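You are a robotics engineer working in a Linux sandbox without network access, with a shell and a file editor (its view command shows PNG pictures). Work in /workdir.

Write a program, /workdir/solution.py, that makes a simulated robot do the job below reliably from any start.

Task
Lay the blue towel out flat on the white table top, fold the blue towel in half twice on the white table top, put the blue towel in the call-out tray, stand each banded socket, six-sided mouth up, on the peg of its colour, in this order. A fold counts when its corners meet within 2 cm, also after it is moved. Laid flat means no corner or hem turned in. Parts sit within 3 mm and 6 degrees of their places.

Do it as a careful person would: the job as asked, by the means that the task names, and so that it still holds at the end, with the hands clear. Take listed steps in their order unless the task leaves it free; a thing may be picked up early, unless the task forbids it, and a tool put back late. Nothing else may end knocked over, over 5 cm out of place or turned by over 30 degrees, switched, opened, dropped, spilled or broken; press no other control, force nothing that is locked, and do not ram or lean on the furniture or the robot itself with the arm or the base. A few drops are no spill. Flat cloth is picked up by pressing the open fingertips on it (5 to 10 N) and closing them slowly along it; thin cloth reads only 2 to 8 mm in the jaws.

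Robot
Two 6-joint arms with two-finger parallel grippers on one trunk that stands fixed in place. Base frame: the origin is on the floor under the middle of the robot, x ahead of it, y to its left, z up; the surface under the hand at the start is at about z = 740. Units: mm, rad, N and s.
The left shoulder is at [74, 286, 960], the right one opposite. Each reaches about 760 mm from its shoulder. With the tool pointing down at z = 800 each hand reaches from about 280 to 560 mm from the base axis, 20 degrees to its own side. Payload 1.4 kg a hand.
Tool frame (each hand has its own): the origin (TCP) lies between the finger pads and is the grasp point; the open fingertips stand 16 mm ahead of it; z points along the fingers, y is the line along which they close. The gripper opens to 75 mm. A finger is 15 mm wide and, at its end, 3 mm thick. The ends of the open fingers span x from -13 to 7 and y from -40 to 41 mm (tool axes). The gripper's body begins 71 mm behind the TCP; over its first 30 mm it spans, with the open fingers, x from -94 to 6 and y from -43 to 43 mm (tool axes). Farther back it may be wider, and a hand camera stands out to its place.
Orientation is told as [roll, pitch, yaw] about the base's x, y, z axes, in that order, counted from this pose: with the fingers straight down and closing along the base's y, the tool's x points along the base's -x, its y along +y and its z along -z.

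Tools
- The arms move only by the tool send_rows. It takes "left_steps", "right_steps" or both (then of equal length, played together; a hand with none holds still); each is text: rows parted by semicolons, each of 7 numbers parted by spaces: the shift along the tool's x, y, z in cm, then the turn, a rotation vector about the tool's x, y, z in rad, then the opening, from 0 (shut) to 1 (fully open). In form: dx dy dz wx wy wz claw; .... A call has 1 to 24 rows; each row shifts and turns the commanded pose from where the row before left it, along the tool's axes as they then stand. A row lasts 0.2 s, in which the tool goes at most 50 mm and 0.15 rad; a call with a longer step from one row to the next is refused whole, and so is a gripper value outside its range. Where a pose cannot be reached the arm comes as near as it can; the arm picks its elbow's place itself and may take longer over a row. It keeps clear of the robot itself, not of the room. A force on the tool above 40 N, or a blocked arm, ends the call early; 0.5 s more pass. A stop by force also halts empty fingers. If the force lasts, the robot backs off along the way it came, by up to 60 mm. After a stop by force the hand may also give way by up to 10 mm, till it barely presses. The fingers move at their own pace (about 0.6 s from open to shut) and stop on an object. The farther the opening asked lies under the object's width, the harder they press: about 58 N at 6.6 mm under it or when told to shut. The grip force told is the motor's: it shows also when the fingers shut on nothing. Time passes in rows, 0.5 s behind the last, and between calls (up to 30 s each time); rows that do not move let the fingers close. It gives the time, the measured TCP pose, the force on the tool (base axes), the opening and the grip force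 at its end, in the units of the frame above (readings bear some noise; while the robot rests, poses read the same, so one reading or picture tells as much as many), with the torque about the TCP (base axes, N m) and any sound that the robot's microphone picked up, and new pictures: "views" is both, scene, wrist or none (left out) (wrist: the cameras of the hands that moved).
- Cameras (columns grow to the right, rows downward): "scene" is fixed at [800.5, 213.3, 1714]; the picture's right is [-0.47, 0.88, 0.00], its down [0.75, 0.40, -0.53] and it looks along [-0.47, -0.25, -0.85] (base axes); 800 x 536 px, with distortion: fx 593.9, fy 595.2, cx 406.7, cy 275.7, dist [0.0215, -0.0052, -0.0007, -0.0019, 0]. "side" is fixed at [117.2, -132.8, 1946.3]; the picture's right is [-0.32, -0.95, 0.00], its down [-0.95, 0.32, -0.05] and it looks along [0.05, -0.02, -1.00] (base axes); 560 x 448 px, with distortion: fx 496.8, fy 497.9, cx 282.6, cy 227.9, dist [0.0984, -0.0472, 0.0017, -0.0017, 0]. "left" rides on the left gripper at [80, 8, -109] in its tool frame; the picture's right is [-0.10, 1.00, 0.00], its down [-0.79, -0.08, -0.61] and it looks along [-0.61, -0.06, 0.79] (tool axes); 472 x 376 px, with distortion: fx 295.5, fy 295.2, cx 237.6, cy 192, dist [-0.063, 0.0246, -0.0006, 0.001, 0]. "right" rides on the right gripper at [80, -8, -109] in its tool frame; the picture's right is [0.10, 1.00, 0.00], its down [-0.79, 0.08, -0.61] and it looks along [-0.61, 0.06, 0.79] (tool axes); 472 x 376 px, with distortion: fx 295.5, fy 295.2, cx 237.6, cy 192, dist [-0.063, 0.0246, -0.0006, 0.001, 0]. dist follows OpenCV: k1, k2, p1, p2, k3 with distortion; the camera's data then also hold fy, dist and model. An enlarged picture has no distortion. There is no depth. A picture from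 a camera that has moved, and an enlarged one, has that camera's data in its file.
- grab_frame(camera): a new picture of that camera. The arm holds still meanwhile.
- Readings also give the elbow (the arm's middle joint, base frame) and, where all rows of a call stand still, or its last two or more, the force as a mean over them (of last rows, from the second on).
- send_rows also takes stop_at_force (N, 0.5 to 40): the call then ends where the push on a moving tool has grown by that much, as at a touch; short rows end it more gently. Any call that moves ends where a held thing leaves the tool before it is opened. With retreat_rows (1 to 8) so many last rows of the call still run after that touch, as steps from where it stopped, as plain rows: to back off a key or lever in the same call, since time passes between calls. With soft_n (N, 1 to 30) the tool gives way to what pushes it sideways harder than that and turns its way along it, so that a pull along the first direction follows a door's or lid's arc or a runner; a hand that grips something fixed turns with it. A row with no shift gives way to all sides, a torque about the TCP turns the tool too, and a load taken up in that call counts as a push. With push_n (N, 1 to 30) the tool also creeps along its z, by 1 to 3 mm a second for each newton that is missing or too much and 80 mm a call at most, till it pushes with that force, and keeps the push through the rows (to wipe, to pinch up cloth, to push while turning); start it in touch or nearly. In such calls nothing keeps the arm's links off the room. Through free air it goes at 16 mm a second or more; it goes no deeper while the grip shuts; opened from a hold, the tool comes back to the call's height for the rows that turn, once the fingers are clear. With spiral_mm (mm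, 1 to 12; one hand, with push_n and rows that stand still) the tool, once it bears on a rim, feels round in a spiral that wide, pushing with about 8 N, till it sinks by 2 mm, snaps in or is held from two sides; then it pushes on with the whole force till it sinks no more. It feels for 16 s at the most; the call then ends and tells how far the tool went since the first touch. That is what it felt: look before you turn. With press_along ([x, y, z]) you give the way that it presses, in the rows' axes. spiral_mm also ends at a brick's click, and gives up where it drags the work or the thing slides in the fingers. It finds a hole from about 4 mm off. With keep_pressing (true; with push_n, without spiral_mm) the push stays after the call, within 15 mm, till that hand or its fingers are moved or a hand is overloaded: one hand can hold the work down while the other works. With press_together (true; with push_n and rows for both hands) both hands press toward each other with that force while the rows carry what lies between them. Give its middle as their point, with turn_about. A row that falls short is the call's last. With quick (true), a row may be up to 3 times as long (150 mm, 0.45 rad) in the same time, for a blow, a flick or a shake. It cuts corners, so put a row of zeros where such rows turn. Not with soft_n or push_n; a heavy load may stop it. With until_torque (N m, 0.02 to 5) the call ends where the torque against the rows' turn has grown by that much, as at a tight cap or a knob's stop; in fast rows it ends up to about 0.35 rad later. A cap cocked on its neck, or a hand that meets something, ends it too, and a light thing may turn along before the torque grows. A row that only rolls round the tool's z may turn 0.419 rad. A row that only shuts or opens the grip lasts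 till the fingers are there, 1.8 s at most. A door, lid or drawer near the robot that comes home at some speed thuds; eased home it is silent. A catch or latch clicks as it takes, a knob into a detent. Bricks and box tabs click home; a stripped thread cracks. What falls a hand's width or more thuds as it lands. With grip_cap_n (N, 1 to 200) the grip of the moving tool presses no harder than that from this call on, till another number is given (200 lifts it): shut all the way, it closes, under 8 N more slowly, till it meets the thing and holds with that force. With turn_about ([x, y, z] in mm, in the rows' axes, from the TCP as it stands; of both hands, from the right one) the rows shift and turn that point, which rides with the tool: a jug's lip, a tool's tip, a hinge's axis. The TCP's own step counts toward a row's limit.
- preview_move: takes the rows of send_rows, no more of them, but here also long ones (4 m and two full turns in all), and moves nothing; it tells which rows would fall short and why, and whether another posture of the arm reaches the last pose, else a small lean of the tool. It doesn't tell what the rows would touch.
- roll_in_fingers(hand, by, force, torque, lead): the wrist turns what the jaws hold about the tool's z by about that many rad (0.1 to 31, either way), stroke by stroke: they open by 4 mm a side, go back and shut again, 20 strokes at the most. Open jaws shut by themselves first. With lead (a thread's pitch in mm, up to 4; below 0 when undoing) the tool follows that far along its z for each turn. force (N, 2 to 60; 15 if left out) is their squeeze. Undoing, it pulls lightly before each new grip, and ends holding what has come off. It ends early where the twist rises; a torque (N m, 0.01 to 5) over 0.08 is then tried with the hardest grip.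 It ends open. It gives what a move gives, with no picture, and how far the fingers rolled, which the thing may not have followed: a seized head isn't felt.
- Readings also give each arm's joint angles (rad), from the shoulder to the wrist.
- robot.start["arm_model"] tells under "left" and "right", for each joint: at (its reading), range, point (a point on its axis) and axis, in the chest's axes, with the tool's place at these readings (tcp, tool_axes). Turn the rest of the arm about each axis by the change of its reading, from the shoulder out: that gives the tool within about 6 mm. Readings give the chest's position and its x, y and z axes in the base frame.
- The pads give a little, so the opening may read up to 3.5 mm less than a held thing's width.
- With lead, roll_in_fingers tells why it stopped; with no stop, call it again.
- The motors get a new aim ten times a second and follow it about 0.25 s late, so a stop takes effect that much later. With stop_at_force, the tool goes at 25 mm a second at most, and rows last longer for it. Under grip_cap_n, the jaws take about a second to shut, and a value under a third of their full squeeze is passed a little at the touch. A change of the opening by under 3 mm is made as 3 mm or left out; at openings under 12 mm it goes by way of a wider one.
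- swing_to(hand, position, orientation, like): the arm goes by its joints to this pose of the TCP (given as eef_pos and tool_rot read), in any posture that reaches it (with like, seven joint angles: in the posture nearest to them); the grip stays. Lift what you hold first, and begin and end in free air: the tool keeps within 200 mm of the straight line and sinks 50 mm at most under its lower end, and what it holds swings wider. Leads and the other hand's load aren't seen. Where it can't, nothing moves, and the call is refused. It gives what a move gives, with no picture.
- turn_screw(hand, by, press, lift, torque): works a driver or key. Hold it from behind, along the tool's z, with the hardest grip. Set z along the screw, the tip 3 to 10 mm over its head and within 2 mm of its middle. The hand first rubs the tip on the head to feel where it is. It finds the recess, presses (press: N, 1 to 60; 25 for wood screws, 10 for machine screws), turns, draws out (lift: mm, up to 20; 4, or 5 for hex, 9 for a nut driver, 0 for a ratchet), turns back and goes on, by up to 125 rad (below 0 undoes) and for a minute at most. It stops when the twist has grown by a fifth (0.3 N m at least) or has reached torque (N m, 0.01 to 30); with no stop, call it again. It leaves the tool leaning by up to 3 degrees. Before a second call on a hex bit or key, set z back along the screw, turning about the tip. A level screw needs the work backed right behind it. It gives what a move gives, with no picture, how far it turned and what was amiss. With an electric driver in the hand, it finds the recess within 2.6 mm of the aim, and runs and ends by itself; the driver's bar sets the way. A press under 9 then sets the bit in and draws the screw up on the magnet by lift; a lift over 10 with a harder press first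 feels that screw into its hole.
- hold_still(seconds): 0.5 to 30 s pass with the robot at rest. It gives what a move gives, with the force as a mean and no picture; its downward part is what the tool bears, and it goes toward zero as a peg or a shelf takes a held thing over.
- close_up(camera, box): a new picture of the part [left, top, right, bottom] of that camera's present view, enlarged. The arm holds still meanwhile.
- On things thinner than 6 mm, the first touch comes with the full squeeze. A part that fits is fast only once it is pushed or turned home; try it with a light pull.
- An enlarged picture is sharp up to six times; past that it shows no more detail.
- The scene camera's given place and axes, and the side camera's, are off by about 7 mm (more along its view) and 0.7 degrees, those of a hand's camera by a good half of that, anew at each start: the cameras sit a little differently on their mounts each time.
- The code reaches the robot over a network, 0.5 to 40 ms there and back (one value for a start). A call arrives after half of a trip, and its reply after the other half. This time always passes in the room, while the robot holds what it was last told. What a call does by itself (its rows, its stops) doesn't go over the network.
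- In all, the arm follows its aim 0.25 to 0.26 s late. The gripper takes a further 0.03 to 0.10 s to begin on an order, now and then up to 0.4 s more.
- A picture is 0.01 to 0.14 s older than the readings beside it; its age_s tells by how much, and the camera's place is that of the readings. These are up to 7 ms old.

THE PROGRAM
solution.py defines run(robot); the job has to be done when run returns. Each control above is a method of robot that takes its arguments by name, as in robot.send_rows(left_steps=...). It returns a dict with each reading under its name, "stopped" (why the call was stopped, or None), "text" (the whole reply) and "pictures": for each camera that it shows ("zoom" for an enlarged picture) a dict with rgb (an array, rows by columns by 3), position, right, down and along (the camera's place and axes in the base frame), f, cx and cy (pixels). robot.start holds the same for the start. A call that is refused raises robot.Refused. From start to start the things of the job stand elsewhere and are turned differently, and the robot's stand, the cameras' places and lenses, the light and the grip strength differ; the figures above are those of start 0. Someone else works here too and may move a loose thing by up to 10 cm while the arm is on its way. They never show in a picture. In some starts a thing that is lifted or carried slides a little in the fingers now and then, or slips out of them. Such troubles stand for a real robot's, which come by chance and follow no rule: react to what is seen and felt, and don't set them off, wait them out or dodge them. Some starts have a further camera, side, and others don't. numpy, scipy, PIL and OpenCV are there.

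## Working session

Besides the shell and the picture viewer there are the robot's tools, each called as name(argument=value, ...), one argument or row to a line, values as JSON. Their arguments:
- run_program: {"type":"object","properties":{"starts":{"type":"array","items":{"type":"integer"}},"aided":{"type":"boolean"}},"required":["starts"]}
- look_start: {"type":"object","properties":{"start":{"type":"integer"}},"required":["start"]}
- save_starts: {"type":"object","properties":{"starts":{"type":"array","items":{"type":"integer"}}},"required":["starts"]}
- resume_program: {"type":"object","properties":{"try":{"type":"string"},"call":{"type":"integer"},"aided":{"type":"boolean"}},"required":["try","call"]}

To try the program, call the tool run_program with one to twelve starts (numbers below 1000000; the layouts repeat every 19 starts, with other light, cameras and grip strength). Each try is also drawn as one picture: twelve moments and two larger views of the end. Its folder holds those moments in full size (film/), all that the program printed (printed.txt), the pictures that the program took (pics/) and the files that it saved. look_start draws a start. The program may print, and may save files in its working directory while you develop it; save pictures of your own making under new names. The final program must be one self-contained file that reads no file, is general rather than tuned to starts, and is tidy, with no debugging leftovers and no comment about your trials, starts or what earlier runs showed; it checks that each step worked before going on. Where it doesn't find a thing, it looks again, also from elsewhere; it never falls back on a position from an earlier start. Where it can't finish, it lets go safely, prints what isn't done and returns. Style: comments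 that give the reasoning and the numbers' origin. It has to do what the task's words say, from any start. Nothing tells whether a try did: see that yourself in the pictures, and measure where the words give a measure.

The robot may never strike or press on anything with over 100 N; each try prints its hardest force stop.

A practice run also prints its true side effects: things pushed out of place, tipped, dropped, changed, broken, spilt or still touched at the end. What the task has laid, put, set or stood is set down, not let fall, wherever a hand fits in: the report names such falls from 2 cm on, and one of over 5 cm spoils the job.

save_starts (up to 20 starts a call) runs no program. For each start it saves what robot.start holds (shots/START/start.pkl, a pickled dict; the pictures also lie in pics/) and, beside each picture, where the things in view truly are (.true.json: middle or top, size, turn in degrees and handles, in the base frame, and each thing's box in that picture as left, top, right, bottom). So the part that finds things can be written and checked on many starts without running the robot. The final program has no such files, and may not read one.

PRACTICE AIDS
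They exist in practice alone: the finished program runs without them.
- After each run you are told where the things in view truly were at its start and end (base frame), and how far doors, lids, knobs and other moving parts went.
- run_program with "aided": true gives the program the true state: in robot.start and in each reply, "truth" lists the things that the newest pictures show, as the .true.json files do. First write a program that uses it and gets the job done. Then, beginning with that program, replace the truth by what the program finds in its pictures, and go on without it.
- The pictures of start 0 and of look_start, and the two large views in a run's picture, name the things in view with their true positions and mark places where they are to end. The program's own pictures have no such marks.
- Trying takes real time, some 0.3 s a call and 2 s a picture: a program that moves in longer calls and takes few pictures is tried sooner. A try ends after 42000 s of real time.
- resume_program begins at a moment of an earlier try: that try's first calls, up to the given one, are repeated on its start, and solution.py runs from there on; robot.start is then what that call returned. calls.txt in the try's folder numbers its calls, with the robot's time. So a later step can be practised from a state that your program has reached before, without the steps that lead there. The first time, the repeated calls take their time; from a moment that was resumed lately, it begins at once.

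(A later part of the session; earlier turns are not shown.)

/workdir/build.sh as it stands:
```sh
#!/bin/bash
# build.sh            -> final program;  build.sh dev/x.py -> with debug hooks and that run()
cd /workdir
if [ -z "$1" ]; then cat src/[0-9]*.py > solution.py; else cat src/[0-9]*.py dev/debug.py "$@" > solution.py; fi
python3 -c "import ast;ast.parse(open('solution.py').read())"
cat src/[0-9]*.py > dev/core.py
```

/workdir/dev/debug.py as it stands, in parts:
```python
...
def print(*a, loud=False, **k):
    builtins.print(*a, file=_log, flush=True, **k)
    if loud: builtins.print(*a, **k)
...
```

```bash
cd /workdir && cat src/50_outline.py src/60_towel.py
```

```text
# ----------------------------------------------------------------------------------------------
# The towel's outline on the table
# ----------------------------------------------------------------------------------------------

TOWEL_LONG, TOWEL_SHORT = 432.0, 294.0  # measured on the flat towel
TOWEL_DIAGONAL = np.hypot(TOWEL_LONG, TOWEL_SHORT)
CLOTH_Z = TABLE_Z + 2.0


def blueness(view):
    """About 0.5 on the towel, 0.25 in its sheen and 0 on the table, whatever the colour cast."""
    r, g, b = np.moveaxis(np.log(cv2.GaussianBlur(view.rgb.astype(np.float32), (0, 0), 0.7) + 6), -1, 0)
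    grey = (np.abs(b - r) < 0.35) & (np.abs(b - g) < 0.2) & (g > np.log(50))
    cast = [np.median(d[grey]) if grey.any() else 0.0 for d in (b - r, b - g)]
    return np.minimum(0.55 * (b - r - cast[0]), 1.2 * (b - g - cast[1]))


class Corner:
    """A point that juts out of the outline. `trust` tells how much it looks like a true corner."""

    def __init__(self, point, sides, trust):
        self.point, self.sides, self.trust = point, sides, trust


class Outline:
    """The blue patch nearest to a place, as one view shows it on the table."""

    def __init__(self, view, near, half, tray, least_area=8000.0):
        self.view = view
        self.plan = Plan(at_height(near, CLOTH_Z), half, 1.0)
        points = self.plan.points()
        values = view.sample(points, blueness(view))
        blue = cv2.morphologyEx(np.uint8((np.nan_to_num(values) > 0.17) & ~tray(points)), cv2.MORPH_OPEN, np.ones((3, 3), np.uint8))
        patches = [c[:, 0] for c in cv2.findContours(blue, cv2.RETR_EXTERNAL, cv2.CHAIN_APPROX_NONE)[0]
                   if cv2.contourArea(c) > least_area]
        self.found = bool(patches)
        if not self.found:
            return
        patch = min(patches, key=lambda c: dist(self.plan.place(c), near).min())
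        self.mask = cv2.fillPoly(np.zeros_like(blue), [patch], 1)
        self.depths = cv2.distanceTransform(np.pad(self.mask, 1), cv2.DIST_L2, 5)[1:-1, 1:-1]
        self.area = float(self.mask.sum())
        rim = self.plan.place(patch)
        length = np.r_[0, np.cumsum(dist(rim, np.roll(rim, -1, 0)))]
        closed = np.vstack([rim, rim[:1]])
        self.rim = np.stack([np.interp(np.arange(0, length[-1], 1.05), length, c) for c in closed.T], 1)  # about 1 mm apart
        self.middle = self.plan.place(np.argwhere(self.mask).mean(0)[::-1])

    def depth(self, points):
        """How far inside the outline the points lie."""
        cells = self.plan.cells(points)
        return ndimage.map_coordinates(self.depths, [cells[..., 1], cells[..., 0]], order=1)

    def extreme(self, direction):
        return self.rim[(self.rim @ direction).argmax()]

    def corners(self):
        """A true corner is a sharp right angle between straight hems; the end of a fold seldom is."""
        rim = ndimage.gaussian_filter1d(self.rim, 1.0, axis=0, mode='wrap')
        before, after = np.roll(rim, 22, 0) - rim, np.roll(rim, -22, 0) - rim
        angle = np.arccos(np.clip((before * after).sum(1) / np.linalg.norm(before, axis=1) / np.linalg.norm(after, axis=1), -1, 1))
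        tips = np.flatnonzero((angle == ndimage.minimum_filter1d(angle, 35, mode='wrap')) & (angle < 2.5)
                              & (self.depth(rim + (before + after) / 3) > 0.5))
        corners = []
        for tip in tips:
            lines = [rim[(tip + way * np.arange(5, 36)) % len(rim)] for way in (-1, 1)]
            sides = [unit(line[-8:].mean(0) - line[:8].mean(0)) for line in lines]
            bow = sum(np.cross(line - line.mean(0), side)[:, 2].std() for line, side in zip(lines, sides))
            along = np.linalg.lstsq(np.stack([sides[0], -sides[1]], 1), lines[1].mean(0) - lines[0].mean(0), rcond=None)[0]
            apex = lines[0].mean(0) + along[0] * sides[0]
            blunt = dist(apex, self.rim).min()
            skew = np.degrees(np.arcsin(np.clip(sides[0] @ sides[1], -1, 1)))
            trust = 1 / (1 + (skew / 14) ** 2 + (bow / 1.5) ** 2 + (blunt / 4) ** 2)
            corners.append(Corner(apex if blunt < 4 else rim[tip], sides, trust))
        return corners

    def rectangle(self, along):
        """Where the hems of a four-sided outline meet. The first side runs nearest to `along`, and the
        third corner lies to the left of it."""
        box = at_height(cv2.boxPoints(cv2.minAreaRect(self.rim[:, :2].astype(np.float32))), CLOTH_Z)
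        if np.cross(box[1] - box[0], box[2] - box[1])[2] < 0:
            box = box[::-1]
        box = np.roll(box, -np.argmax([unit(b - a) @ along for a, b in zip(box, np.roll(box, -1, 0))]), 0)
        corners = []
        for k, corner in enumerate(box):
            ways = unit(box[k - 1] - corner), unit(box[(k + 1) % 4] - corner)
            u, v = ((self.rim - corner) @ way for way in ways)
            hems = u[(v > 20) & (v < 75) & (u < v)], v[(u > 20) & (u < 75) & (v < u)]
            corners.append(corner + sum(way * (np.median(hem) if len(hem) else 0) for way, hem in zip(ways, hems)))
        return np.array(corners)

    def pinch_spot(self, near, R, opening, inset, free):
        """The spot nearest to a point where both fingertips stand `inset` inside the cloth, or None."""
        spots = Plan(at_height(near, CLOTH_Z), 100, 2.0).points().reshape(-1, 3)
        half = R[:, 1] * (opening + 3) / 2  # a fingertip is 3 mm thick and 15 wide
        wide = np.cross(R[:, 1], UP) * 7.5
        spots = spots[np.minimum.reduce([self.depth(spots + k * half + j * wide) for k in (-1, 0, 1) for j in (-1, 1)]) >= inset]
        behind = -R[:, 2] * 35 / -R[2, 2]  # where the fingers pass the height of a socket
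        spots = spots[np.all([free(spots + k * half + j * behind) for k in (-1, 1) for j in (0, 1)], 0)]
        return spots[dist(spots, near).argmin()] if len(spots) else None

    def as_seen(self, spot, view, clear):
        """Where a hand's camera shows a spot of this outline, or None if the towel has been moved."""
        rim = ndimage.gaussian_filter1d(self.rim, 3.0, axis=0, mode='wrap')
        normals = np.cross(np.roll(rim, -4, 0) - np.roll(rim, 4, 0), UP)[::4]
        rim, normals = rim[::4], normals / np.linalg.norm(normals, axis=1, keepdims=True)
        normals *= np.sign(np.mean(self.depth(rim - 4 * normals) - self.depth(rim + 4 * normals)))
        across = np.arange(-20, 20.1, 0.5)
        lines = rim[:, None] + normals[:, None] * across[:, None]
        shown = clear(lines).all(1)
        if shown.sum() < 20:
            return None
        rim, normals = rim[shown], normals[shown]
        offset, fall = peak_of(-ndimage.gaussian_filter1d(view.sample(lines[shown], blueness(view)), 2.0, order=1, axis=1), across)
        found, nadir = rim + normals * offset[:, None], at_height(view.p, CLOTH_Z)
        spread = np.array([8.0, 8.0, 0.02, 0.025])  # shift, turn, and scale from an error in the camera's height

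        def misfit(x):
            placed = spot + (rim - spot) @ rot([0, 0, x[2]]).T + [x[0], x[1], 0]
            return np.r_[((nadir + (placed - nadir) * (1 + x[3]) - found) * normals).sum(1) * (fall > 0.01) / 2, x / spread]

        fit = least_squares(misfit, np.zeros(4), loss='soft_l1', x_scale=spread)
        agree = (np.abs(fit.fun[:-4]) < 2) & (fall > 0.01)
        print('as_seen', fmt(fit.x, 3), len(agree), '%.2f' % agree.mean())
        return spot + [fit.x[0], fit.x[1], 0] if agree.mean() > 0.6 else None


def lowest_point(views, held, clear_of_fingers):
    """The lowest point of the cloth that hangs from `held`, carved from a hand camera's views, or None.

    A single view gives no depth; the cloth is then taken to hang straight under the hand.
    """
    cell = 3.0
    points = Plan(at_height(held, 0), 135, cell).points() + np.arange(held[2] - 545, held[2] - 150, cell)[:, None, None, None] * UP
    cloth, seen = np.ones(points.shape[:-1], bool), 0
    for view in views:
        # The tip is often pale with sheen. So is a window, but not in the same place from all sides.
        blue = view.sample(points, cv2.dilate(np.float32(blueness(view) > 0.11), np.ones((5, 5), np.uint8)))
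        clear = clear_of_fingers(view, points)
        cloth &= ~clear | (blue > 0.5)
        seen = seen + clear
    if len(views) == 1:
        cloth &= np.abs((points - held) @ unit(at_height(held - views[0].p, 0))) < 6
    parts, count = ndimage.label(cloth & (seen >= min(len(views), 3)), np.ones((3, 3, 3)))
    if not count:
        return None
    sizes = np.bincount(parts.ravel())
    towel = points[(parts > 0) & (sizes[parts] > 0.1 * sizes[1:].max())]
    bottom = towel[:, 2].min()
    tip = towel[towel[:, 2].argmin()]
    return at_height(towel[(towel[:, 2] < bottom + 20) & (dist(towel, tip) < 25)].mean(0), bottom + cell)


# ----------------------------------------------------------------------------------------------
# Taking hold of the towel and letting it go
# ----------------------------------------------------------------------------------------------

PINCH_OPENING = 48.0  # the towel is stiff: between fingers much closer than 40 mm it does not buckle up
PINCH_FORCE = 7.0     # the task asks for 5 to 10 N
INSET = 9.0           # of the fingertips from the outline
HELD = INSET + 1.5 + PINCH_OPENING  # from the hem to where the cloth leaves the inner finger
SET_DOWN = 8.0        # height of the fingers' ends over the cloth's bed when they let go
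SLOW = 60.0           # mm/s near things: the arm stops 0.25 s late, and at this pace stays well under 100 N
ARM_GAP = 60.0


class Cloth:
    def __init__(self, shop):
        self.shop, self.rig, self.lane = shop, shop.rig, shop.lane
        self.middle = shop.lane.place(TOWEL_SHORT / 2, 100)

    def survey(self, park=True):
        """The towel's outlines in the fixed cameras, the one seen most from above first."""
        rig, shop = self.rig, self.shop
        if park:
            rig.park()
        for half in (340, 520):
            square = [self.middle + (x, y, 0) for x in (-half, half) for y in (-half, half)]
            views = [rig.look_at(name, square) for name in rig.fixed]
            outlines = [o for o in (Outline(view, self.middle, half + 100, shop.rail.covers) for view in views) if o.found]
            whole = [o for o in outlines if self.in_full_view(o)]
            if whole or not park:
                break
        outlines = sorted(whole or outlines, key=lambda o: -unit(o.view.p - o.middle)[2])
        if not outlines:
            raise GiveUp('the towel was not found')
        self.middle = outlines[0].middle
        return outlines

    def in_full_view(self, outline):
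        arms = np.vstack([self.rig.body(hand, *self.rig.pose(hand)) for hand in HANDS])
        view, rim = outline.view, outline.rim[::10]
        sights = (rim - view.p) / np.linalg.norm(rim - view.p, axis=1, keepdims=True)
        return view.shows(rim, 3).all() and np.linalg.norm(np.cross(sights[:, None], arms - view.p), axis=-1).min() > 40

    def holds(self, hand):
        return self.rig.jaws[hand] == 0 and self.rig.opening(hand) > 0.7  # empty jaws read 0, cloth 1.3 mm or more

    def plan_pinch(self, outline, hand, corner, yaw):
        """Cost, spot and tool axes of the best pinch at a corner, or None if it is out of reach.

        The ridge should run along `yaw`, where the cloth will be pulled taut; it then leaves no pleat.
        """
        rig, best = self.rig, None
        for turn in (0, 0.25, -0.25, 0.5, -0.5, 0.8, -0.8, 1.2, -1.2, 1.57):
            for flip in (0, np.pi):
                cost = 40 * abs(turn) + 8 * flip
                spot = outline.pinch_spot(corner, aim(yaw + turn), PINCH_OPENING, INSET, self.shop.free_for_fingers)
                if spot is None or (best and cost + dist(spot, corner) >= best[0]):
                    continue
                lean = rig.least_lean(hand, [spot, spot + 40 * UP], yaw + turn + flip)
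                if lean is None:
                    continue
                R = aim(yaw + turn + flip, lean)
                cost += dist(spot, corner) + 25 * abs(lean)
                if (best is None or cost < best[0]) and min(rig.arm_gap({hand: (spot + up * UP, R)}) for up in (0, 65, 130)) > ARM_GAP:
                    best = cost, spot, R
        return best

    def hover(self, hand, spot, R, height):
        """Brings the open hand over a spot. Returns its camera's view, or None if it did not get there."""
        rig = self.rig
        rig.jaws[hand] = FULL_OPENING
        over = rig.within_reach(hand, at_height(spot, TABLE_Z + height), R)
        rig.move({hand: rig.way_to(hand, *over)}, speed=240, rest=1)
        return rig.look(hand) if rig.reached(hand, over[0]) else None

    def pinch_corners(self, grips):
        """Takes the cloth at corners: {hand: (corner, spot, axes)}. The hands' own cameras settle the last
        millimetres, and show if the towel no longer lies as it was seen."""
        for opening, inset in ((PINCH_OPENING, INSET), (PINCH_OPENING + 8, INSET + 5)):
            poses = {}
            for hand, (corner, spot, R) in grips.items():
                if not self.holds(hand):
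                    view = self.hover(hand, spot, R, 65)
                    near = view and Outline(view, spot, 130, self.shop.rail.covers, least_area=1200)
                    exact = near.pinch_spot(corner, R, opening, inset, self.shop.free_for_fingers) if near and near.found else None
                    if exact is None or dist(exact, spot) > 30:
                        return False
                    poses[hand] = at_height(exact, self.shop.bed(exact)), R
            if self.close_on(poses, opening):
                return True
        return False

    def pinch_at(self, outline, poses, height, opening=PINCH_OPENING):
        """Takes the flat or folded towel at given spots. `height` lets the hands' cameras see its hems."""
        exact = {}
        for hand, (spot, R) in poses.items():
            view = self.hover(hand, spot, R, height)
            spot = view and outline.as_seen(spot, view, lambda points: self.rig.clear_of_fingers(hand, view, points))
            if spot is None:
                return False
            exact[hand] = at_height(spot, TABLE_Z), R
        return self.close_on(exact, opening)

    def pressing(self, hands, force):
        down = unit(sum(self.rig.axes(hand).T @ -UP for hand in hands))
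        return dict(push_n=force, press_along=down.tolist())

    def close_on(self, poses, opening):
        rig, hands = self.rig, list(poses)
        rig.jaws.update({hand: opening for hand in hands})
        for height, speed in ((45, 150), (14, SLOW), (7, SLOW)):  # each step makes good what the last one fell short of
            goals = {hand: [(spot + height * UP, R)] for hand, (spot, R) in poses.items()}
            if rig.move(goals, speed=speed)['stopped'] or not all(rig.reached(hand, goals[hand][0][0]) for hand in hands):
                return False
        for hand in hands:
            rig.set_jaws(hand, [opening] * 8, **self.pressing([hand], PINCH_FORCE))
        rig.set_jaws(hands, list(np.linspace(opening, 0, 10)[1:]) + [0, 0], **self.pressing(hands, PINCH_FORCE))
        return self.carry({hand: [(at_height(rig.tip(hand), spot[2] + 24), R)] for hand, (spot, R) in poses.items()}, speed=100)

    def carry(self, paths, **options):
        """Moves hands that hold cloth. Tells whether they got there and all still hold it."""
        for _ in range(6):
            stopped = self.rig.move(paths, **options)['stopped']
            if not (stopped and 'left the tool' in stopped and all(map(self.holds, paths))):
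                break
            # A ridge that settles in the jaws can pass for a loss and end the call; go on from there.
            passed = min(np.linalg.norm([pose[0] - self.rig.tip(hand) for pose in path], axis=1).argmin() for hand, path in paths.items())
            paths = {hand: path[passed:] for hand, path in paths.items()}
        return not stopped and all(map(self.holds, paths))

    def let_go(self, hands, along=np.zeros(3)):
        """Opens the fingers. Moving by half the opening meanwhile keeps the trailing finger at rest."""
        rig = self.rig
        rig.jaws.update({hand: PINCH_OPENING for hand in hands})
        rig.shift(hands, along * PINCH_OPENING / 2, speed=SLOW, rest=2)
        rig.shift(hands, UP * 50, speed=120)

    def spread(self, hands, along, opening, further):
        """Undoes a pinch: the fingertips press on the cloth, open, and wipe what is left of the ridge flat."""
        rig, press = self.rig, self.pressing(hands, 5.0)
        rig.set_jaws(hands, [0] * 6, **press)
        rig.jaws.update({hand: opening for hand in hands})
        steps = [(opening / 16, opening * k / 8) for k in range(1, 9)] + [(further / 5, opening)] * 5
        rig.send({hand: [np.r_[rig.axes(hand).T @ along * step / 10, 0, 0, 0, gap / FULL_OPENING] for step, gap in steps]
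                  for hand in hands}, **press)
        rig.shift(hands, UP * 60, speed=120)

    def put_down(self):
        """Lowers whatever is still held to the lane, so that nothing falls."""
        rig, lane = self.rig, self.lane
        hands = [hand for hand in HANDS if self.holds(hand)]
        rig.park([hand for hand in HANDS if hand not in hands])
        paths = {}
        for hand in hands:
            tip, way = rig.tip(hand), []
            if tip[2] > TABLE_Z + 60 or lane.gap(tip) > 30:
                side = np.clip((tip - lane.origin) @ lane.side, 40, TOWEL_LONG)
                if lane.gap(tip) > 30:  # the hanging cloth must clear the tray and the sockets
                    way = [at_height(tip, max(tip[2], TABLE_Z + 300)), lane.place(200, side, max(tip[2] - TABLE_Z, 300))]
                tip = lane.place(80, side)
            paths[hand] = rig.carry_poses(hand, way + [at_height(tip, CLOTH_Z + 2 * SET_DOWN)], yaw_of(rig.axes(hand)))
        if hands:
            self.carry(paths, speed=120)
            self.let_go(hands)

    def hem_poses(self, span, way, inset=15.0):
        """Poses that lead the hem between the hands along (out, up) over the lane."""
        rig, lane = self.rig, self.lane
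        line = rig.tip('right') - rig.tip('left')
        turn = wrap(heading(lane.side) - heading(line)) if dist(line, [0, 0]) > 150 else 0.0
        return {hand: rig.carry_poses(hand, [lane.place(out, inset + side, up) for out, up in way],
                                      yaw_of(rig.axes(hand)) + turn if turn and hand == 'right' else heading(lane.side))
                for hand, side in zip(HANDS, (0, span))}
```

```bash
cd /workdir && cat src/62_lay.py src/64_fold.py src/80_job.py
```

```text
# ----------------------------------------------------------------------------------------------
# Laying the towel out flat
# ----------------------------------------------------------------------------------------------

BITE = 18.0      # how far over its tip a hanging corner is taken
HANG_Z = 1500.0  # from here the longest hang ends at shoulder height, where level fingers reach freely
DROP = TOWEL_SHORT - HELD  # how far the towel hangs under a pinched long hem


class Laying(Cloth):
    """Hangs the towel from a long hem and draws it onto the table, till it lies flat.

    What hung lowest comes to lie cleanly. So the towel is first drawn outward, which leaves
    clean corners on the near side, and then by those toward the robot.
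    """

    def __init__(self, shop):
        super().__init__(shop)
        self.random = np.random.default_rng(0)  # varies the choice of corner, so that a failure is not repeated

    def lay_out(self):
        """Returns the flat towel's outline."""
        lane, tries, clean = self.lane, 0, False
        for _ in range(24):
            outlines = self.survey()
            outline = outlines[0]
            if self.lies_flat(outline):
                return outline
            ends = [outline.extreme(-lane.out + way * lane.side) for way in (-1, 1)]
            open_enough = outline.area > 0.55 * TOWEL_LONG * TOWEL_SHORT and dist(*ends) > 0.72 * TOWEL_LONG
            grips = [self.plan_pinch(outline, hand, end, heading(ends[1] - ends[0])) for hand, end in zip(HANDS, ends)] \
                if open_enough and tries < 5 else [None]
            if all(grips):
                tries += 1
                corners = self.likely_corners(outlines)
                clean = clean and all(any(dist(c.point, end) < 12 and c.trust > 0.2 for c in corners) for end in ends)
                print('near hem', fmt(ends), '%.0f' % dist(*ends), clean)
                span = self.pinch_corners({hand: (end, *grip[1:]) for hand, end, grip in zip(HANDS, ends, grips)}) \
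                    and self.hang(DROP + 70, taut=abs(dist(*ends) - TOWEL_LONG) < 10)
                final = clean and span and abs(span + 30 - TOWEL_LONG) < 25
            else:
                tries, final = 0, False
                span = self.take_any_corner(outlines) and self.take_lowest_corner() and self.take_long_hem()
            done = span and (self.lay_flat(span) if final else self.lay_outward(span))
            clean = done and not final
            if not done:
                print('FAILED')
                self.put_down()
        raise GiveUp('the towel would not lie flat')

    def lies_flat(self, outline):
        """A hem turned in makes a side short, a corner turned in leaves it blunt."""
        box = outline.rectangle(self.lane.side)
        short_by = np.array([TOWEL_LONG, TOWEL_SHORT] * 2) - dist(box, np.roll(box, -1, 0))
        blunt = dist(box[:, None], outline.rim).min(1)
        print('flat? short by %s area %.3f blunt %s' % (fmt(short_by), outline.area / TOWEL_LONG / TOWEL_SHORT, fmt(blunt)))
        return outline.area > 0.975 * TOWEL_LONG * TOWEL_SHORT and np.abs(short_by).max() < 9 and blunt.max() < 8

    def likely_corners(self, outlines):
        """The first outline's corners. One that lies on the table is in the same place in all views."""
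        corners = outlines[0].corners()
        for other in outlines[1:]:
            seconds = other.corners()
            for corner in corners:
                same = [c.trust for c in seconds if dist(c.point, corner.point) < 12]
                corner.trust = (corner.trust + max(same, default=0.0)) / 2
        return corners

    def take_any_corner(self, outlines):
        """The right hand pinches what looks most like a corner; the nearer it is, the longer the towel hangs."""
        outline, choices = outlines[0], []
        for corner in self.likely_corners(outlines):
            grip = self.plan_pinch(outline, 'right', corner.point, heading(corner.point - outline.middle) + np.pi / 2)
            if grip:
                worth = corner.trust + dist(corner.point, outline.middle) / 300 - grip[0] / 200 + self.random.uniform(0, 0.2)
                choices.append((worth, corner.point, *grip[1:]))
        return bool(choices) and self.pinch_corners({'right': max(choices, key=lambda choice: choice[0])[1:]})

    def hanging_place(self):
        """A spot over the lane that is far enough from both shoulders for level fingers."""
        spots = np.array([self.lane.place(out, side) for out in range(100, 300, 20) for side in range(0, 400, 20)])
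        cost = (np.abs(dist(spots, SHOULDER['left']) - 590) + 2 * np.maximum(320 - dist(spots, SHOULDER['right']), 0)
                + 2 * np.maximum(dist(spots, SHOULDER['right']) - 400, 0) + np.maximum(150 - self.shop.gap(spots), 0))
        return spots[cost.argmin()]

    def take_lowest_corner(self):
        """Wherever the towel hangs from, its lowest point is a corner. The left hand takes that in the air."""
        rig, place = self.rig, self.hanging_place()
        yaw = heading(place - SHOULDER['right'])
        if not self.carry({'right': [rig.within_reach('right', at_height(rig.tip('right'), TABLE_Z + 200), rig.axes('right')),
                                     (at_height(place, 1200), aim(yaw, 1.1)), (at_height(place, HANG_Z), aim(yaw, 1.95))]}, speed=200):
            return False
        held = rig.tip('right')
        yaw = heading(held - SHOULDER['left'])
        lowest = at_height(held, 1030)
        for _ in range(3):
            rig.jaws['left'] = FULL_OPENING
            views = []
            for turn, back in ((0, 220), (-0.6, 190), (0.5, 190), (0, 90)):
                R = aim(yaw + turn, 1.5 if back > 100 else 1.6 + max(lowest[2] - 1020, 0) / 550)
                rig.move({'left': rig.way_to('left', lowest - back * R[:, 2], R)}, speed=240, rest=2)
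                views.append(rig.look('left'))
                if turn >= 0:
                    lowest = lowest_point(views, held, lambda view, points: rig.clear_of_fingers('left', view, points))
                if lowest is None or not self.holds('right'):
                    return False
            print('lowest', fmt(lowest)); true_corners()
            rig.go('left', lowest + BITE * UP + 26 * R[:, 2], R, speed=100, rest=1)
            rig.set_jaws('left', [50, 25, 0, 0, 0])
            if self.holds('left'):
                return True
            rig.jaws['left'] = FULL_OPENING
            rig.shift('left', -130 * R[:, 2])
        return False

    def take_long_hem(self):
        """The left hand keeps its corner while the right one works round to the other end of its long hem.

        Laid down from two hands, the hem that runs leftmost from the kept corner has no cloth on it.
        Any other hem may, and what lies on a hem stays draped over it when it is lifted. If the free
        hem is the short one, laying the towel down by it frees the long one. Returns the hands' span.
        """
        rig, lane = self.rig, self.lane
        span = self.hang(DROP + 100)
        for _ in range(3):
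            short = span and span < TOWEL_SHORT
            first = self.lane_depth()
            # Under a diagonal the side corners hang 170 to 250 mm deep, under a short hem some 390.
            way = [(first, 440), (first, 410), (first - 110, 350), (40, 610 - first)] if short \
                else [(first, 290), (first, 255), (first - 150, 170), (60, 30), (40, 20)]
            if not (span and self.carry(self.hem_poses(span, way), speed=130)):
                return None
            self.let_go(['right'])
            rig.park(['right'])
            self.middle = lane.place(TOWEL_SHORT / 2, span / 2)
            # Leaning, the left hand leaves room for the right one.
            held = rig.tip('left')
            poses = [(held + rise * UP, aim(heading(lane.side) + 0.5, lean)) for lean in (0.8, 0.6, 0.4) for rise in (0, 25)]
            if not self.carry({'left': [next((pose for pose in poses if rig.room('left', *pose) > 0.1), rig.pose('left'))]}):
                return None
            outline = self.survey(park=False)[0]
            rim = outline.rim[dist(outline.rim, held) > 150] - held
            if not len(rim):
                return None
            corner = outline.extreme(toward(max(np.arctan2(rim @ lane.out, rim @ lane.side)) + heading(lane.side) + 0.7))
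            grip = self.plan_pinch(outline, 'right', corner, heading(corner - held))
            print('hem end', fmt(corner), 'dist %.0f' % dist(corner, held), grip and grip[0])
            if not (grip and self.pinch_corners({'right': (corner, *grip[1:])})):
                return None
            span = self.hang(440)
            if span is None or span > TOWEL_SHORT + 30:
                return span
        return None

    def hang(self, up, taut=False):
        """Lifts the towel between the hands and pulls it taut. Returns their span, or None if it slipped."""
        rig = self.rig
        span = np.linalg.norm(rig.tip('right') - rig.tip('left')) - (0 if taut else 10)
        ends = self.hem_poses(span, [(150, up)])
        rise = max(TABLE_Z + 190 - min(rig.tip(hand)[2] for hand in HANDS), 0)
        if not self.carry({hand: [rig.within_reach(hand, rig.tip(hand) + rise * UP, rig.axes(hand))] + ends[hand] for hand in HANDS}, speed=170):
            return None
        span = span if taut else self.stretch()
        print('span', span); rig.look('scene'); true_corners()
        return span

    def stretch(self):
        """The right hand creeps away till the cloth is taut. The push is told beyond the joints'
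        friction, which would set off a stop by force at once."""
        rig, span = self.rig, 0.0
        while all(map(self.holds, HANDS)):
            line = rig.tip('right') - rig.tip('left')
            if np.linalg.norm(line) < span + 12 or np.linalg.norm(line) > TOWEL_DIAGONAL:
                return np.linalg.norm(line) - 12  # this much the pull has stretched it
            span = np.linalg.norm(line)
            rig.set_jaws('right', [0] * 12, push_n=4.0, press_along=(rig.axes('right').T @ unit(line)).tolist())
        return None

    def lane_depth(self):
        """How far out the hanging towel may meet the table; the tray and the left arm's reach limit that."""
        for out in range(410, 270, -10):
            point = self.lane.place(out, 15, DROP + 20)
            if self.shop.gap(self.lane.place(out, 0)) > 25 \
                    and np.allclose(self.rig.carry_poses('left', [point], heading(self.lane.side))[0][0], point):
                break
        return out

    def lay_outward(self, span):
        """The lower hem meets the table on a gentle slope, which turns it backward wherever it hangs
        between 170 and 260 mm deep. How the held hem lands does not matter."""
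        last = min(self.lane_depth() - 40, 290)
        if not self.carry(self.hem_poses(span, [(0, 310), (0, 265), (140, 170), (last, 75), (last - 70, 20)]), speed=130):
            return False
        self.let_go(HANDS)
        self.middle = self.lane.place(TOWEL_SHORT / 2, span / 2)
        return True

    def lay_flat(self, span):
        """Draws the towel toward the robot. The hem hangs over the pinch's ridge like a flap; sinking
        a little backward at the end turns it forward, under the leading fingertips."""
        first = self.lane_depth()
        last = max(first - 300, 65)
        touch = first - last - 190  # the rest of the way lays the hanging length down
        way = [(first, DROP + 40), (first, DROP + 18), (first - touch, DROP - 30), (last + 40, 62), (last, 50)]
        if not (self.carry(self.hem_poses(span, way), speed=130)
                and self.carry(self.hem_poses(span, [(last + 15, SET_DOWN)]), speed=SLOW)):
            return False
        self.spread(HANDS, -self.lane.out, PINCH_OPENING + 8, 45)
        self.middle = self.lane.place(TOWEL_SHORT / 2, span / 2)
        return True


# ----------------------------------------------------------------------------------------------
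# Folding the towel and putting it in the tray
# ----------------------------------------------------------------------------------------------

class Towel(Laying):
    """A fold is made by pinching the towel along its middle and lifting it: the ridge becomes the crease,
    and the halves hang corner to corner. Then it is drawn onto the table by the crease."""

    def fold_lengthwise(self, outline):
        rig, lane = self.rig, self.lane
        box = outline.rectangle(lane.side)
        # The far half comes to lie on top, and in that slides ahead of the other by twice this much.
        ends = np.array([box[0] + box[3], box[1] + box[2]]) / 2 + Q.get('c1', 3.0) * lane.out
        along, inset = unit(ends[1] - ends[0]), 22.0
        spots = ends + np.outer([inset, -inset], along)
        span, drop = dist(*spots), (TOWEL_SHORT - PINCH_OPENING) / 2
        # Each hand keeps one lean all the way, so as not to wring the crease; that limits the way's length.
        for first in range(250, 160, -10):
            way = [(first, drop + 35), (first, drop + 16), (first - min(first - 140, 80), drop - 18), (60, 22), (40, SET_DOWN)]
            points = {hand: [lane.place(out, inset + side, up) for out, up in way] for hand, side in zip(HANDS, (0, span))}
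            leans = {hand: rig.least_lean(hand, points[hand] + [spot, spot + 90 * UP], heading(lane.side)) for hand, spot in zip(HANDS, spots)}
            if None not in leans.values():
                break
        else:
            return False
        print('fold1', first, leans)
        if not self.pinch_at(outline, {hand: (spot, aim(heading(along), leans[hand])) for hand, spot in zip(HANDS, spots)}, 100):
            return False
        snap(self, 'pinched')
        if not self.carry({hand: [(at_height(rig.tip(hand), CLOTH_Z + drop + 40), rig.axes(hand))] for hand in HANDS}, speed=100):
            return False
        snap(self, 'lifted')
        if not self.carry({hand: [(point, aim(heading(lane.side), leans[hand])) for point in points[hand]] for hand in HANDS}, speed=100):
            return False
        snap(self, 'laid')
        self.let_go(HANDS, -lane.out)
        self.middle = lane.place(100, TOWEL_LONG / 2)
        return True

    def fold_across(self, outline, carrier):
        """The right hand makes the second fold and lays it toward the hand that will take it to the tray."""
        rig, lane = self.rig, self.lane
        box = outline.rectangle(lane.side)
        forward = 1 if carrier == 'right' else -1
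        along = unit(box[1] + box[2] - box[0] - box[3])
        spot = box.mean(0) - forward * Q.get('c2', 8.0) * along  # as above; the thicker halves slide farther
        drop = (TOWEL_LONG - PINCH_OPENING) / 2
        way = [(-125, drop + 35), (-125, drop + 14), (-45, drop - 24), (105, 25), (145, SET_DOWN + 3)]
        points = [lane.place(130, TOWEL_LONG / 2 + 30 + forward * side, up) for side, up in way]
        lean = rig.least_lean('right', points + [spot, spot + 180 * UP], heading(lane.out))
        print('fold2', lean)
        if lean is None or not self.pinch_at(outline, {'right': (spot, aim(heading(along) + np.pi / 2, lean))}, 180):
            return False
        snap(self, 'pinched')
        if not self.carry({'right': [(at_height(rig.tip('right'), CLOTH_Z + drop + 40), rig.axes('right'))]}, speed=100):
            return False
        snap(self, 'lifted')
        if not self.carry({'right': [(point, aim(heading(lane.out), lean)) for point in points]}, speed=100):
            return False
        snap(self, 'laid')
        self.let_go(['right'], forward * lane.side)
        self.middle = points[-1] - 80 * forward * lane.side
        return True

    def is_folded(self, outline, sides):
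        box = outline.rectangle(self.lane.side)
        over = dist(box, np.roll(box, -1, 0)) - np.tile(sides, 2)
        blunt = dist(box[:, None], outline.rim).min(1)
        print('folded? over', fmt(over), 'blunt', fmt(blunt), 'area %.3f' % (outline.area / np.prod(sides)))
        return True

    def carrier(self):
        return min(HANDS, key=lambda hand: dist(SHOULDER[hand], self.shop.rail.place(BAY_CENTRE)) + 120 * (hand == 'left'))

    def put_in_tray(self, outline, hand):
        """Pinches the packet beside its crease and draws it into the bay, the crease leading."""
        rig, lane, rail = self.rig, self.lane, self.shop.rail
        box = outline.rectangle(lane.side)
        left, right = (box[0] + box[3]) / 2, (box[1] + box[2]) / 2
        crease, forward = (right, unit(right - left)) if hand == 'right' else (left, unit(left - right))
        opening = Q.get('o3', 52.0)
        spot = crease - forward * (Q.get('in3', 16.0) + opening / 2)
        yaw = heading(lane.out) + wrap(heading(right - left) - heading(lane.side))
        lean = rig.least_lean(hand, [spot, spot + 120 * UP], yaw)
        if lean is None or not self.pinch_at(outline, {hand: (spot, aim(yaw, lean))}, 120, opening):
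            return False
        snap(self, 'pinched')
        drop = dist(left, right) - Q.get('in3', 16.0) - opening
        onward = rail.R[:, 1] * np.sign(rail.R[:, 1] @ forward)
        yaw += wrap(heading(onward) - heading(forward))
        way = [(-120, drop + 70), (-120, drop + 14), (-50, drop - 24), (45, 55), (70, 48)]
        points = [rail.place(BAY_CENTRE) + step * onward + up * UP for step, up in way]
        if not self.carry({hand: [(at_height(rig.tip(hand), points[0][2]), rig.axes(hand))]}, speed=100):
            return False
        snap(self, 'lifted')
        if not self.carry({hand: [rig.within_reach(hand, point, aim(yaw, lean)) for point in points]}, speed=120):
            return False
        snap(self, 'laid')
        if not self.carry({hand: [rig.within_reach(hand, rail.place(BAY_CENTRE) + (70 - Q.get('back', 12)) * onward + 14 * UP, aim(yaw, lean))]}, speed=SLOW):
            return False
        self.spread([hand], onward, opening + 4, Q.get('further', 15))
        self.middle = rail.place(BAY_CENTRE)
        return True


# ----------------------------------------------------------------------------------------------
# The job
# ----------------------------------------------------------------------------------------------

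class Shop:
    """What is known of the workplace: the tray, the table's edge, the sockets and the towel's lane."""

    def __init__(self, rig, calibration):
        self.rig, self.rail = rig, calibration.rail
        self.edge = TableEdge(self.rail, [fitted for name, _, fitted, _ in calibration.sightings if name in HANDS]
                              + [self.rail.seen_from(view) for view in rig.fixed.values()])
        self.sockets = {}
        self.lane = None
        rig.ground = self.ground

    def gap(self, points):
        """Distance on the table to the tray or the nearest socket's side."""
        gaps = [self.rail.tray_gap(points)] + [dist(points, place) - 14 for place in self.sockets.values()]
        return np.min(gaps, 0)

    def ground(self, points):
        return TABLE_Z + 31.0 * (self.gap(points) < 25)  # sockets are 30 mm high, the tray 28

    def free_for_fingers(self, points):
        return (self.gap(points) > 20) & (self.edge.depth(points) > 8) & (chest_gap(at_height(points, 800)) > 25)

    def bed(self, point):
        """Height of what cloth at a point lies on: the table, or the tray's floor."""
        return TABLE_Z + 4.0 * (self.rail.tray_gap(point) == 0)
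```

```bash
cd /workdir && cat dev/debug.py dev/q.py dev/lg.sh dev/p13.py dev/p16.py dev/sheet.py dev/m.py dev/off.py dev/t10.py; sed -n 120,132p runs/020_start11/calls.txt | cut -c1-200
```

```text
# ---- dev only ----
import time, pickle
np.set_printoptions(suppress=True, linewidth=200)
def fmt(a, n=0):
    a = np.round(np.asarray(a, float), n)
    return str((a.astype(int) if n == 0 else a).tolist()).replace(' ', '')
import builtins
_log = open('log.txt', 'w') if __name__ != 'offline' else None
def print(*a, loud=False, **k):
    builtins.print(*a, file=_log, flush=True, **k)
    if loud: builtins.print(*a, **k)
class Dbg:
    cal = None
    truth = {}; n = 0; verbose = True; views = []; t0 = time.time(); rig = None
_call = Rig.call
def _dcall(self, control, **a):
    t = time.time(); r = _call(self, control, **a); Dbg.n += 1; Dbg.rig = self
    for th in r.get('truth') or []:
        Dbg.truth[th['name'] + ('_bay' if th['name'] == 'call-out tray' and 'top' in th else '')] = th
    if control == 'send_rows' and (Dbg.verbose or r['stopped']):
        hs = [h for h in HANDS if h + '_steps' in a]
        print('  #%d t%.0f' % (Dbg.n, r['clock']), 'r%d' % (a[hs[0] + '_steps'].count(';') + 1), ' | '.join('%s %s F%s o%.1f g%.0f' % (h[0], fmt(self.tip(h)), fmt(r[h + '_force']), r[h + '_opening'], r[h + '_gripper_force']) for h in hs), (r['stopped'] or '')[:110])
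    return r
Rig.call = _dcall
def _keep(f):
    def g(self, name, *a):
        v = f(self, name, *a)
        Dbg.views.append(dict(n=Dbg.n, name=name, p=v.p, R=v.R, pic={k: x for k, x in v.picture.items() if k != 'rgb'}, poses={h: self.pose(h) for h in HANDS}, truth=dict(Dbg.truth), corners=true_corners(False) if Dbg.cal and Dbg.cal.rail and 'call-out tray_bay' in Dbg.truth else None, opening={h: self.opening(h) for h in HANDS}))
        v.n = Dbg.n; cv2.imwrite('v%03d_%s.png' % (Dbg.n, name), v.rgb[..., ::-1])
        pickle.dump(Dbg.views, open('views.pkl', 'wb'))
        return v
    return g
Rig.look = _keep(Rig.look); Rig.look_at = _keep(Rig.look_at)
def true_corners(show=True):
    t = Dbg.truth.get('blue towel')
    if t is None: return None
    c = mine(t['own_corners'])
    if show: print('     towel', fmt(c), t['lies_open'], 'top', t['top_z'], 'apart', fmt(sorted(np.linalg.norm(c[i] - c[j]) for i in range(4) for j in range(i)), 0)[1:-1].split(',')[1::4])
    return c
def mine(p):
    T = Dbg.truth['call-out tray_bay']; Q = rot([0, 0, np.radians(T['yaw'] + 90)])
    return Dbg.cal.rail.place((np.asarray(p, float) - T['top']) @ Q + BAY_CENTRE)
_ci = Calibration.__init__
def _dci(self, rig):
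    _ci(self, rig); Dbg.cal = self
    for th in rig.robot.start.get('truth') or []:
        Dbg.truth[th['name'] + ('_bay' if th['name'] == 'call-out tray' and 'top' in th else '')] = th
Calibration.__init__ = _dci
def save_state(rig, cal, **more):
    pickle.dump(dict(arms={h: (a.error, a.mount) for h, a in rig.arms.items()}, fixed={n: (v.picture, v.p, v.R) for n, v in rig.fixed.items()},
        lenses={n: v.picture for n, v in rig.lenses.items()}, rail=(*cal.rail.origin[:2], cal.rail.yaw), truth=Dbg.truth, **more), open('state.pkl', 'wb'))
def load_state(robot, path, n=0):
    s = pickle.load(open(path, 'rb'))
    rig = Rig.__new__(Rig); rig.robot = robot; rig.reply = robot.start; rig.arms = {}
    for h in HANDS:
        a = Arm.__new__(Arm); a.hand = h; a.error, a.mount = s['arms'][h]; rig.arms[h] = a
    rig.fixed = {n: View(*v) for n, v in s['fixed'].items()}; rig.lenses = {n: View(p) for n, p in s['lenses'].items()}
    if robot.start is not None and 'left_opening' in robot.start:
        rig.jaws = {h: 0.0 if robot.start[h + '_gripper_force'] > 3 else robot.start[h + '_opening'] for h in HANDS}
    Dbg.truth.update(s.get('truth', {})); cal = Calibration(rig); cal.rail = Rail(*s['rail']); Dbg.n = n; Dbg.rig = rig
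    pickle.dump(s, open('state.pkl', 'wb'))
    return rig, cal, s
def restore(robot):
    """Claims the first queued experiment whose moment matches the clock."""
    import glob, os
    for f in sorted(glob.glob('/workdir/tmp/queue/*.pkl')):
        q = pickle.load(open(f, 'rb'))
        t = float(open('/workdir/runs/%s/calls.txt' % q['run']).read().split('\n')[q['call'] - 1].split()[1])
        if abs(t - robot.start['clock']) < 0.11:
            try: os.rename(f, f + '.done')
            except OSError: continue
            break
    else: raise SystemExit('nothing queued')
    rig, cal, s = load_state(robot, '/workdir/runs/%s/state.pkl' % q['run'], q['call'])
    shop = Shop.__new__(Shop); shop.rig, shop.rail = rig, cal.rail; rig.ground = shop.ground
    shop.edge = TableEdge.__new__(TableEdge); vars(shop.edge).update(s['edge'])
    shop.lane = Lane.__new__(Lane); vars(shop.lane).update(s['lane']); shop.sockets = s['sockets']
    print('EXP', q, loud=True); Q.update(q)
    return rig, shop, q
def true_sockets(): return {k.split()[0]: mine(t['centre']) for k, t in Dbg.truth.items() if 'socket' in k}
_sv = Cloth.survey
def _dsv(self, **k):
    o = _sv(self, **k); print('survey at', Dbg.n, len(o)); true_corners(); return o
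Cloth.survey = _dsv
Q = {}
def snap(t, what):
    rig = t.rig; c = np.mean([rig.tip(h) for h in HANDS if t.holds(h)] or [t.middle], 0)
    rig.look_at('scene', [at_height(c, z) + (x, y, 0) for x in (-200, 200) for y in (-260, 260) for z in (740, 850)]); print('SNAP', what, Dbg.n, end=''); true_corners()
"""q.py RUN CALL "k=v,..." ... : queue experiments"""
import sys, pickle, time
for i, a in enumerate(sys.argv[3:] or ['']):
    pickle.dump(dict(run=sys.argv[1], call=int(sys.argv[2]), **eval('dict(%s)' % a)), open('/workdir/tmp/queue/%.3f_%d.pkl' % (time.time(), i), 'wb'))
#!/bin/bash
grep -vE '^  #' /workdir/runs/$1/log.txt | cut -c1-${2:-110}; grep -E '^  #.*(stopped|ended)' /workdir/runs/$1/log.txt | cut -c1-190
def run(robot):
    rig = Rig(robot); cal = Calibration(rig); Dbg.verbose = False
    cal.run(); shop = Shop(rig, cal); shop.sockets = true_sockets()
    shop.lane = Lane(shop.rail, shop.edge, shop.sockets.values())
    save_state(rig, cal, edge=vars(shop.edge), lane=vars(shop.lane), sockets=shop.sockets); print('calibrated at', Dbg.n)
    print('edge', fmt(shop.rail.local(shop.edge.point)), fmt(shop.rail.R.T @ shop.edge.inward, 2), 'lane', fmt(shop.lane.origin), fmt(shop.lane.out, 2))
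    Dbg.verbose = True
    t = Towel(shop)
    global_survey = t.survey; count = [0]
    def limited(**k):
        o = global_survey(**k); count[0] += 1
        if k.get('park', True) and rig.reply['clock'] > 400: t.lies_flat(o); raise GiveUp('time')
        return o
    t.survey = limited
    try: t.lay_out(); print('FLAT at', rig.reply['clock'], loud=True)
    except GiveUp as e: print(e, loud=True)
def folds(t, o, k=1):
    hand = t.carrier(); print('carrier', hand)
    if k <= 1:
        print('fold1', t.fold_lengthwise(o)); o = t.survey()[0]; t.is_folded(o, (TOWEL_LONG, TOWEL_SHORT / 2))
    if k <= 2:
        print('fold2', t.fold_across(o, hand)); o = t.survey()[0]; t.is_folded(o, (TOWEL_LONG / 2, TOWEL_SHORT / 2))
    print('tray', t.put_in_tray(o, hand)); o = t.survey()[0]; t.is_folded(o, (TOWEL_LONG / 2, TOWEL_SHORT / 2))
def run(robot):
    rig, shop, q = restore(robot); t = Towel(shop)
    o = t.survey()[0]; t.lies_flat(o)
    folds(t, o, q.get('stage', 1))
"""sheet.py run... : top views of every survey (first view), one row per run"""
from t8 import *
import sys
cam=None
args=[a for a in sys.argv[1:] if not a.startswith('-')]
size=int(([a[2:] for a in sys.argv if a.startswith('-s')] or [300])[0]); cols=int(([a[2:] for a in sys.argv if a.startswith('-c')] or [5])[0])
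name=([a[2:] for a in sys.argv if a.startswith('-n')] or ['side'])[0]
first=int(([a[2:] for a in sys.argv if a.startswith('-f')] or [29])[0])
ims=[]
for run in args:
    row=[]
    for n,v in views(run).items():
        if v.name==name and n>first and v.d['corners'] is not None:
            im=draw(v,v.d['corners'].mean(0),size=size,half=280); cv2.putText(im,'%s #%d %.2f'%(run[9:],n,v.d['truth']['blue towel']['lies_open']),(2,12),0,0.4,(255,255,0)); row.append(im)
    ims+=row+[np.zeros((size,size,3))]*(-len(row)%cols)
sheet(ims,cols)
#!/usr/bin/env python3
"""montage: m.py out cols width files..."""
import sys, os
from PIL import Image, ImageDraw
out, cols, w = sys.argv[1], int(sys.argv[2]), int(sys.argv[3])
ims = [(f, Image.open(f).convert('RGB')) for f in sys.argv[4:]]
ims = [(f, i.resize((w, int(i.height * w / i.width)), Image.LANCZOS)) for f, i in ims]
rows = [ims[k:k + cols] for k in range(0, len(ims), cols)]
H = [max(i.height for _, i in r) for r in rows]
W = Image.new('RGB', (w * cols, sum(H))); d = ImageDraw.Draw(W); y = 0
for r, h in zip(rows, H):
    for k, (f, i) in enumerate(r):
        W.paste(i, (k * w, y)); t = os.path.basename(f)[:-4]
        d.rectangle([k * w, y, k * w + 6 * len(t) + 4, y + 11], fill=(0, 0, 0)); d.text((k * w + 2, y), t, fill=(255, 255, 0))
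    y += h
W.save(out)
import sys, pickle, glob, json
sys.path.insert(0, '/workdir/dev')
from core import *
np.set_printoptions(suppress=True, linewidth=200, precision=1)
def fmt(a, n=0):
    a = np.round(np.asarray(a, float), n)
    return str((a.astype(int) if n == 0 else a).tolist()).replace(' ', '')
def views(run):
    out = {}
    for d in pickle.load(open('/workdir/runs/%s/views.pkl' % run, 'rb')):
        pic = dict(d['pic']); im = cv2.imread('/workdir/runs/%s/v%03d_%s.png' % (run, d['n'], d['name']))
        if im is None: continue
        pic['rgb'] = im[..., ::-1].copy()
        v = View(pic, d['p'], d['R']); v.d = d; v.name = d['name']; v.n = d['n']; out[d['n']] = v
    return out
def start(n): return pickle.load(open('/workdir/shots/%d/start.pkl' % n, 'rb'))
def save(name, rgb): cv2.imwrite('/workdir/tmp/' + name, np.clip(np.nan_to_num(rgb), 0, 255).astype(np.uint8)[..., ::-1])
from off import *
def rig_of(run):
    s = pickle.load(open('/workdir/runs/%s/state.pkl' % run, 'rb'))
    rig = Rig.__new__(Rig); rig.arms = {}
    for h in HANDS:
        a = Arm.__new__(Arm); a.hand = h; a.error, a.mount = s['arms'][h]; rig.arms[h] = a
    rig.ground = lambda p: TABLE_Z
    return rig, s
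if __name__ == '__main__':
  for run in ['017_start%d' % k for k in (0, 2, 4, 14, 11)]:
    rig, s = rig_of(run)
    for n, v in views(run).items():
        if v.name == 'right' and n > 40:
            P = v.d['poses']; L, R = (rig.body(h, *P[h]) for h in HANDS)
            D = np.linalg.norm(L[:, None] - R, axis=-1); i, j = np.unravel_index(D.argmin(), D.shape)
            if D.min() < 200: print(run, n, 'L', fmt(P['left'][0]), 'yaw %.1f lean %.1f' % (yaw_of(P['left'][1]), np.arccos(-P['left'][1][2, 2])), 'R', fmt(P['right'][0]), 'yaw %.1f lean %.1f' % (yaw_of(P['right'][1]), np.arccos(-P['right'][1][2, 2])), 'gap %.0f' % D.min(), i, j)
120 231.8 s close_up
121 231.8 s grab_frame
122 231.9 s grab_frame
123 233.4 s send_rows
124 234.4 s send_rows
125 239.8 s send_rows
126 241.5 s send_rows
127 241.5 s close_up
128 241.6 s close_up
129 247.2 s send_rows
130 248.7 s send_rows
131 249.6 s send_rows
132 251.9 s send_rows
```

```bash
cd /workdir && ls tmp/queue | tail; python3 -c "
import pickle
s=pickle.load(open('runs/020_start11/state.pkl','rb')); print(s.keys()); print(s['lane'], s['sockets'])"; ./build.sh dev/p16.py && python3 dev/q.py 020_start11 126 ""; ls tmp/queue | tail -3
```

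```text
1798769803.184_0.pkl.done
1798770472.689_0.pkl.done
1798770704.970_0.pkl.done
dict_keys(['arms', 'fixed', 'lenses', 'rail', 'truth', 'edge', 'lane', 'sockets'])
{'origin': array([195.,   0., 742.]), 'out': array([1.00000000e+00, 5.55111512e-16, 0.00000000e+00]), 'side': array([ 5.55111512e-16, -1.00000000e+00,  0.00000000e+00])} {'red': array([186.52628383, 228.90602661, 755.        ]), 'blue': array([188.9887011 , 303.89226869, 755.        ]), 'green': array([268.69013132, 417.40298193, 755.        ]), 'yellow': array([255.25767596, 509.48755796, 755.        ]), 'purple': array([233.408235  , 209.61658249, 755.        ]), 'orange': array([186.62895191, 569.91187621, 755.        ]), 'white': array([210.19687072, 499.76522124, 755.        ]), 'black': array([272.18443749, 335.3798765 , 755.        ]), 'pink': array([262.95538642, 460.43916091, 755.        ])}
1798770472.689_0.pkl.done
1798770704.970_0.pkl.done
1798771340.476_0.pkl
```

resume_program(
  try="020_start11",
  call=126,
  aided=true,
)

```text
start 11: the program ran to its end; ended at 351 s after 65 calls; force stops 0; side effects: none; picture: runs/021_start11/film.png
truly, at the start (base frame, mm): blue towel middle [380.0, 81.0, 762.0], its own corners [[442.0, 212.0, 750.0], [391.0, 98.0, 741.0], [326.0, -54.0, 742.0], [319.0, 144.0, 741.0]], 26% lying open; white table top top [500.0, -170.0, 740.0], turned 90.0 degrees; call-out tray top [479.0, 380.0, 744.0], turned -90.0 degrees; red banded socket middle [186.0, 226.0, 755.0], turned 98.0 degrees; blue banded socket middle [188.0, 301.0, 755.0], turned -37.0 degrees; green banded socket middle [267.0, 415.0, 755.0], turned -116.0 degrees; yellow banded socket middle [253.0, 507.0, 755.0], turned -16.0 degrees; purple banded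 socket middle [233.0, 207.0, 755.0], turned -58.0 degrees; orange banded socket middle [184.0, 567.0, 755.0], turned -99.0 degrees; white banded socket middle [208.0, 497.0, 755.0], turned -42.0 degrees; black banded socket middle [271.0, 333.0, 755.0], turned -57.0 degrees; pink banded socket middle [261.0, 458.0, 755.0], turned -102.0 degrees; call-out tray middle [445.0, 380.0, 754.0], turned -90.0 degrees
truly, at the end (base frame, mm): blue towel middle [460.0, 322.0, 755.0], its own corners [[546.0, 221.0, 747.0], [428.0, 214.0, 741.0], [401.0, 201.0, 778.0], [557.0, 376.0, 745.0]], 31% lying open; white table top top [500.0, -170.0, 740.0], turned 90.0 degrees; call-out tray top [479.0, 380.0, 744.0], turned -90.0 degrees; red banded socket middle [186.0, 226.0, 755.0], turned 98.0 degrees; blue banded socket middle [188.0, 301.0, 755.0], turned -37.0 degrees; green banded socket middle [267.0, 415.0, 755.0], turned -116.0 degrees; yellow banded socket middle [253.0, 507.0, 755.0], turned -16.0 degrees; purple banded socket middle [233.0, 207.0, 755.0], turned -58.0 degrees; orange banded socket middle [184.0, 567.0, 755.0], turned -99.0 degrees; white banded socket middle [208.0, 497.0, 755.0], turned -42.0 degrees; black banded socket middle [271.0, 333.0, 755.0], turned -57.0 degrees; pink banded socket middle [261.0, 458.0, 755.0], turned -102.0 degrees; guide plate middle [276.0, 725.0, 748.0], turned -90.0 degrees; folded orange t-shirt middle [371.0, -739.0, 769.0], turned -89.0 degrees; folded orange t-shirt middle [388.0, -734.0, 749.0], turned -91.0 degrees
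EXP {'run': '020_start11', 'call': 126}
```

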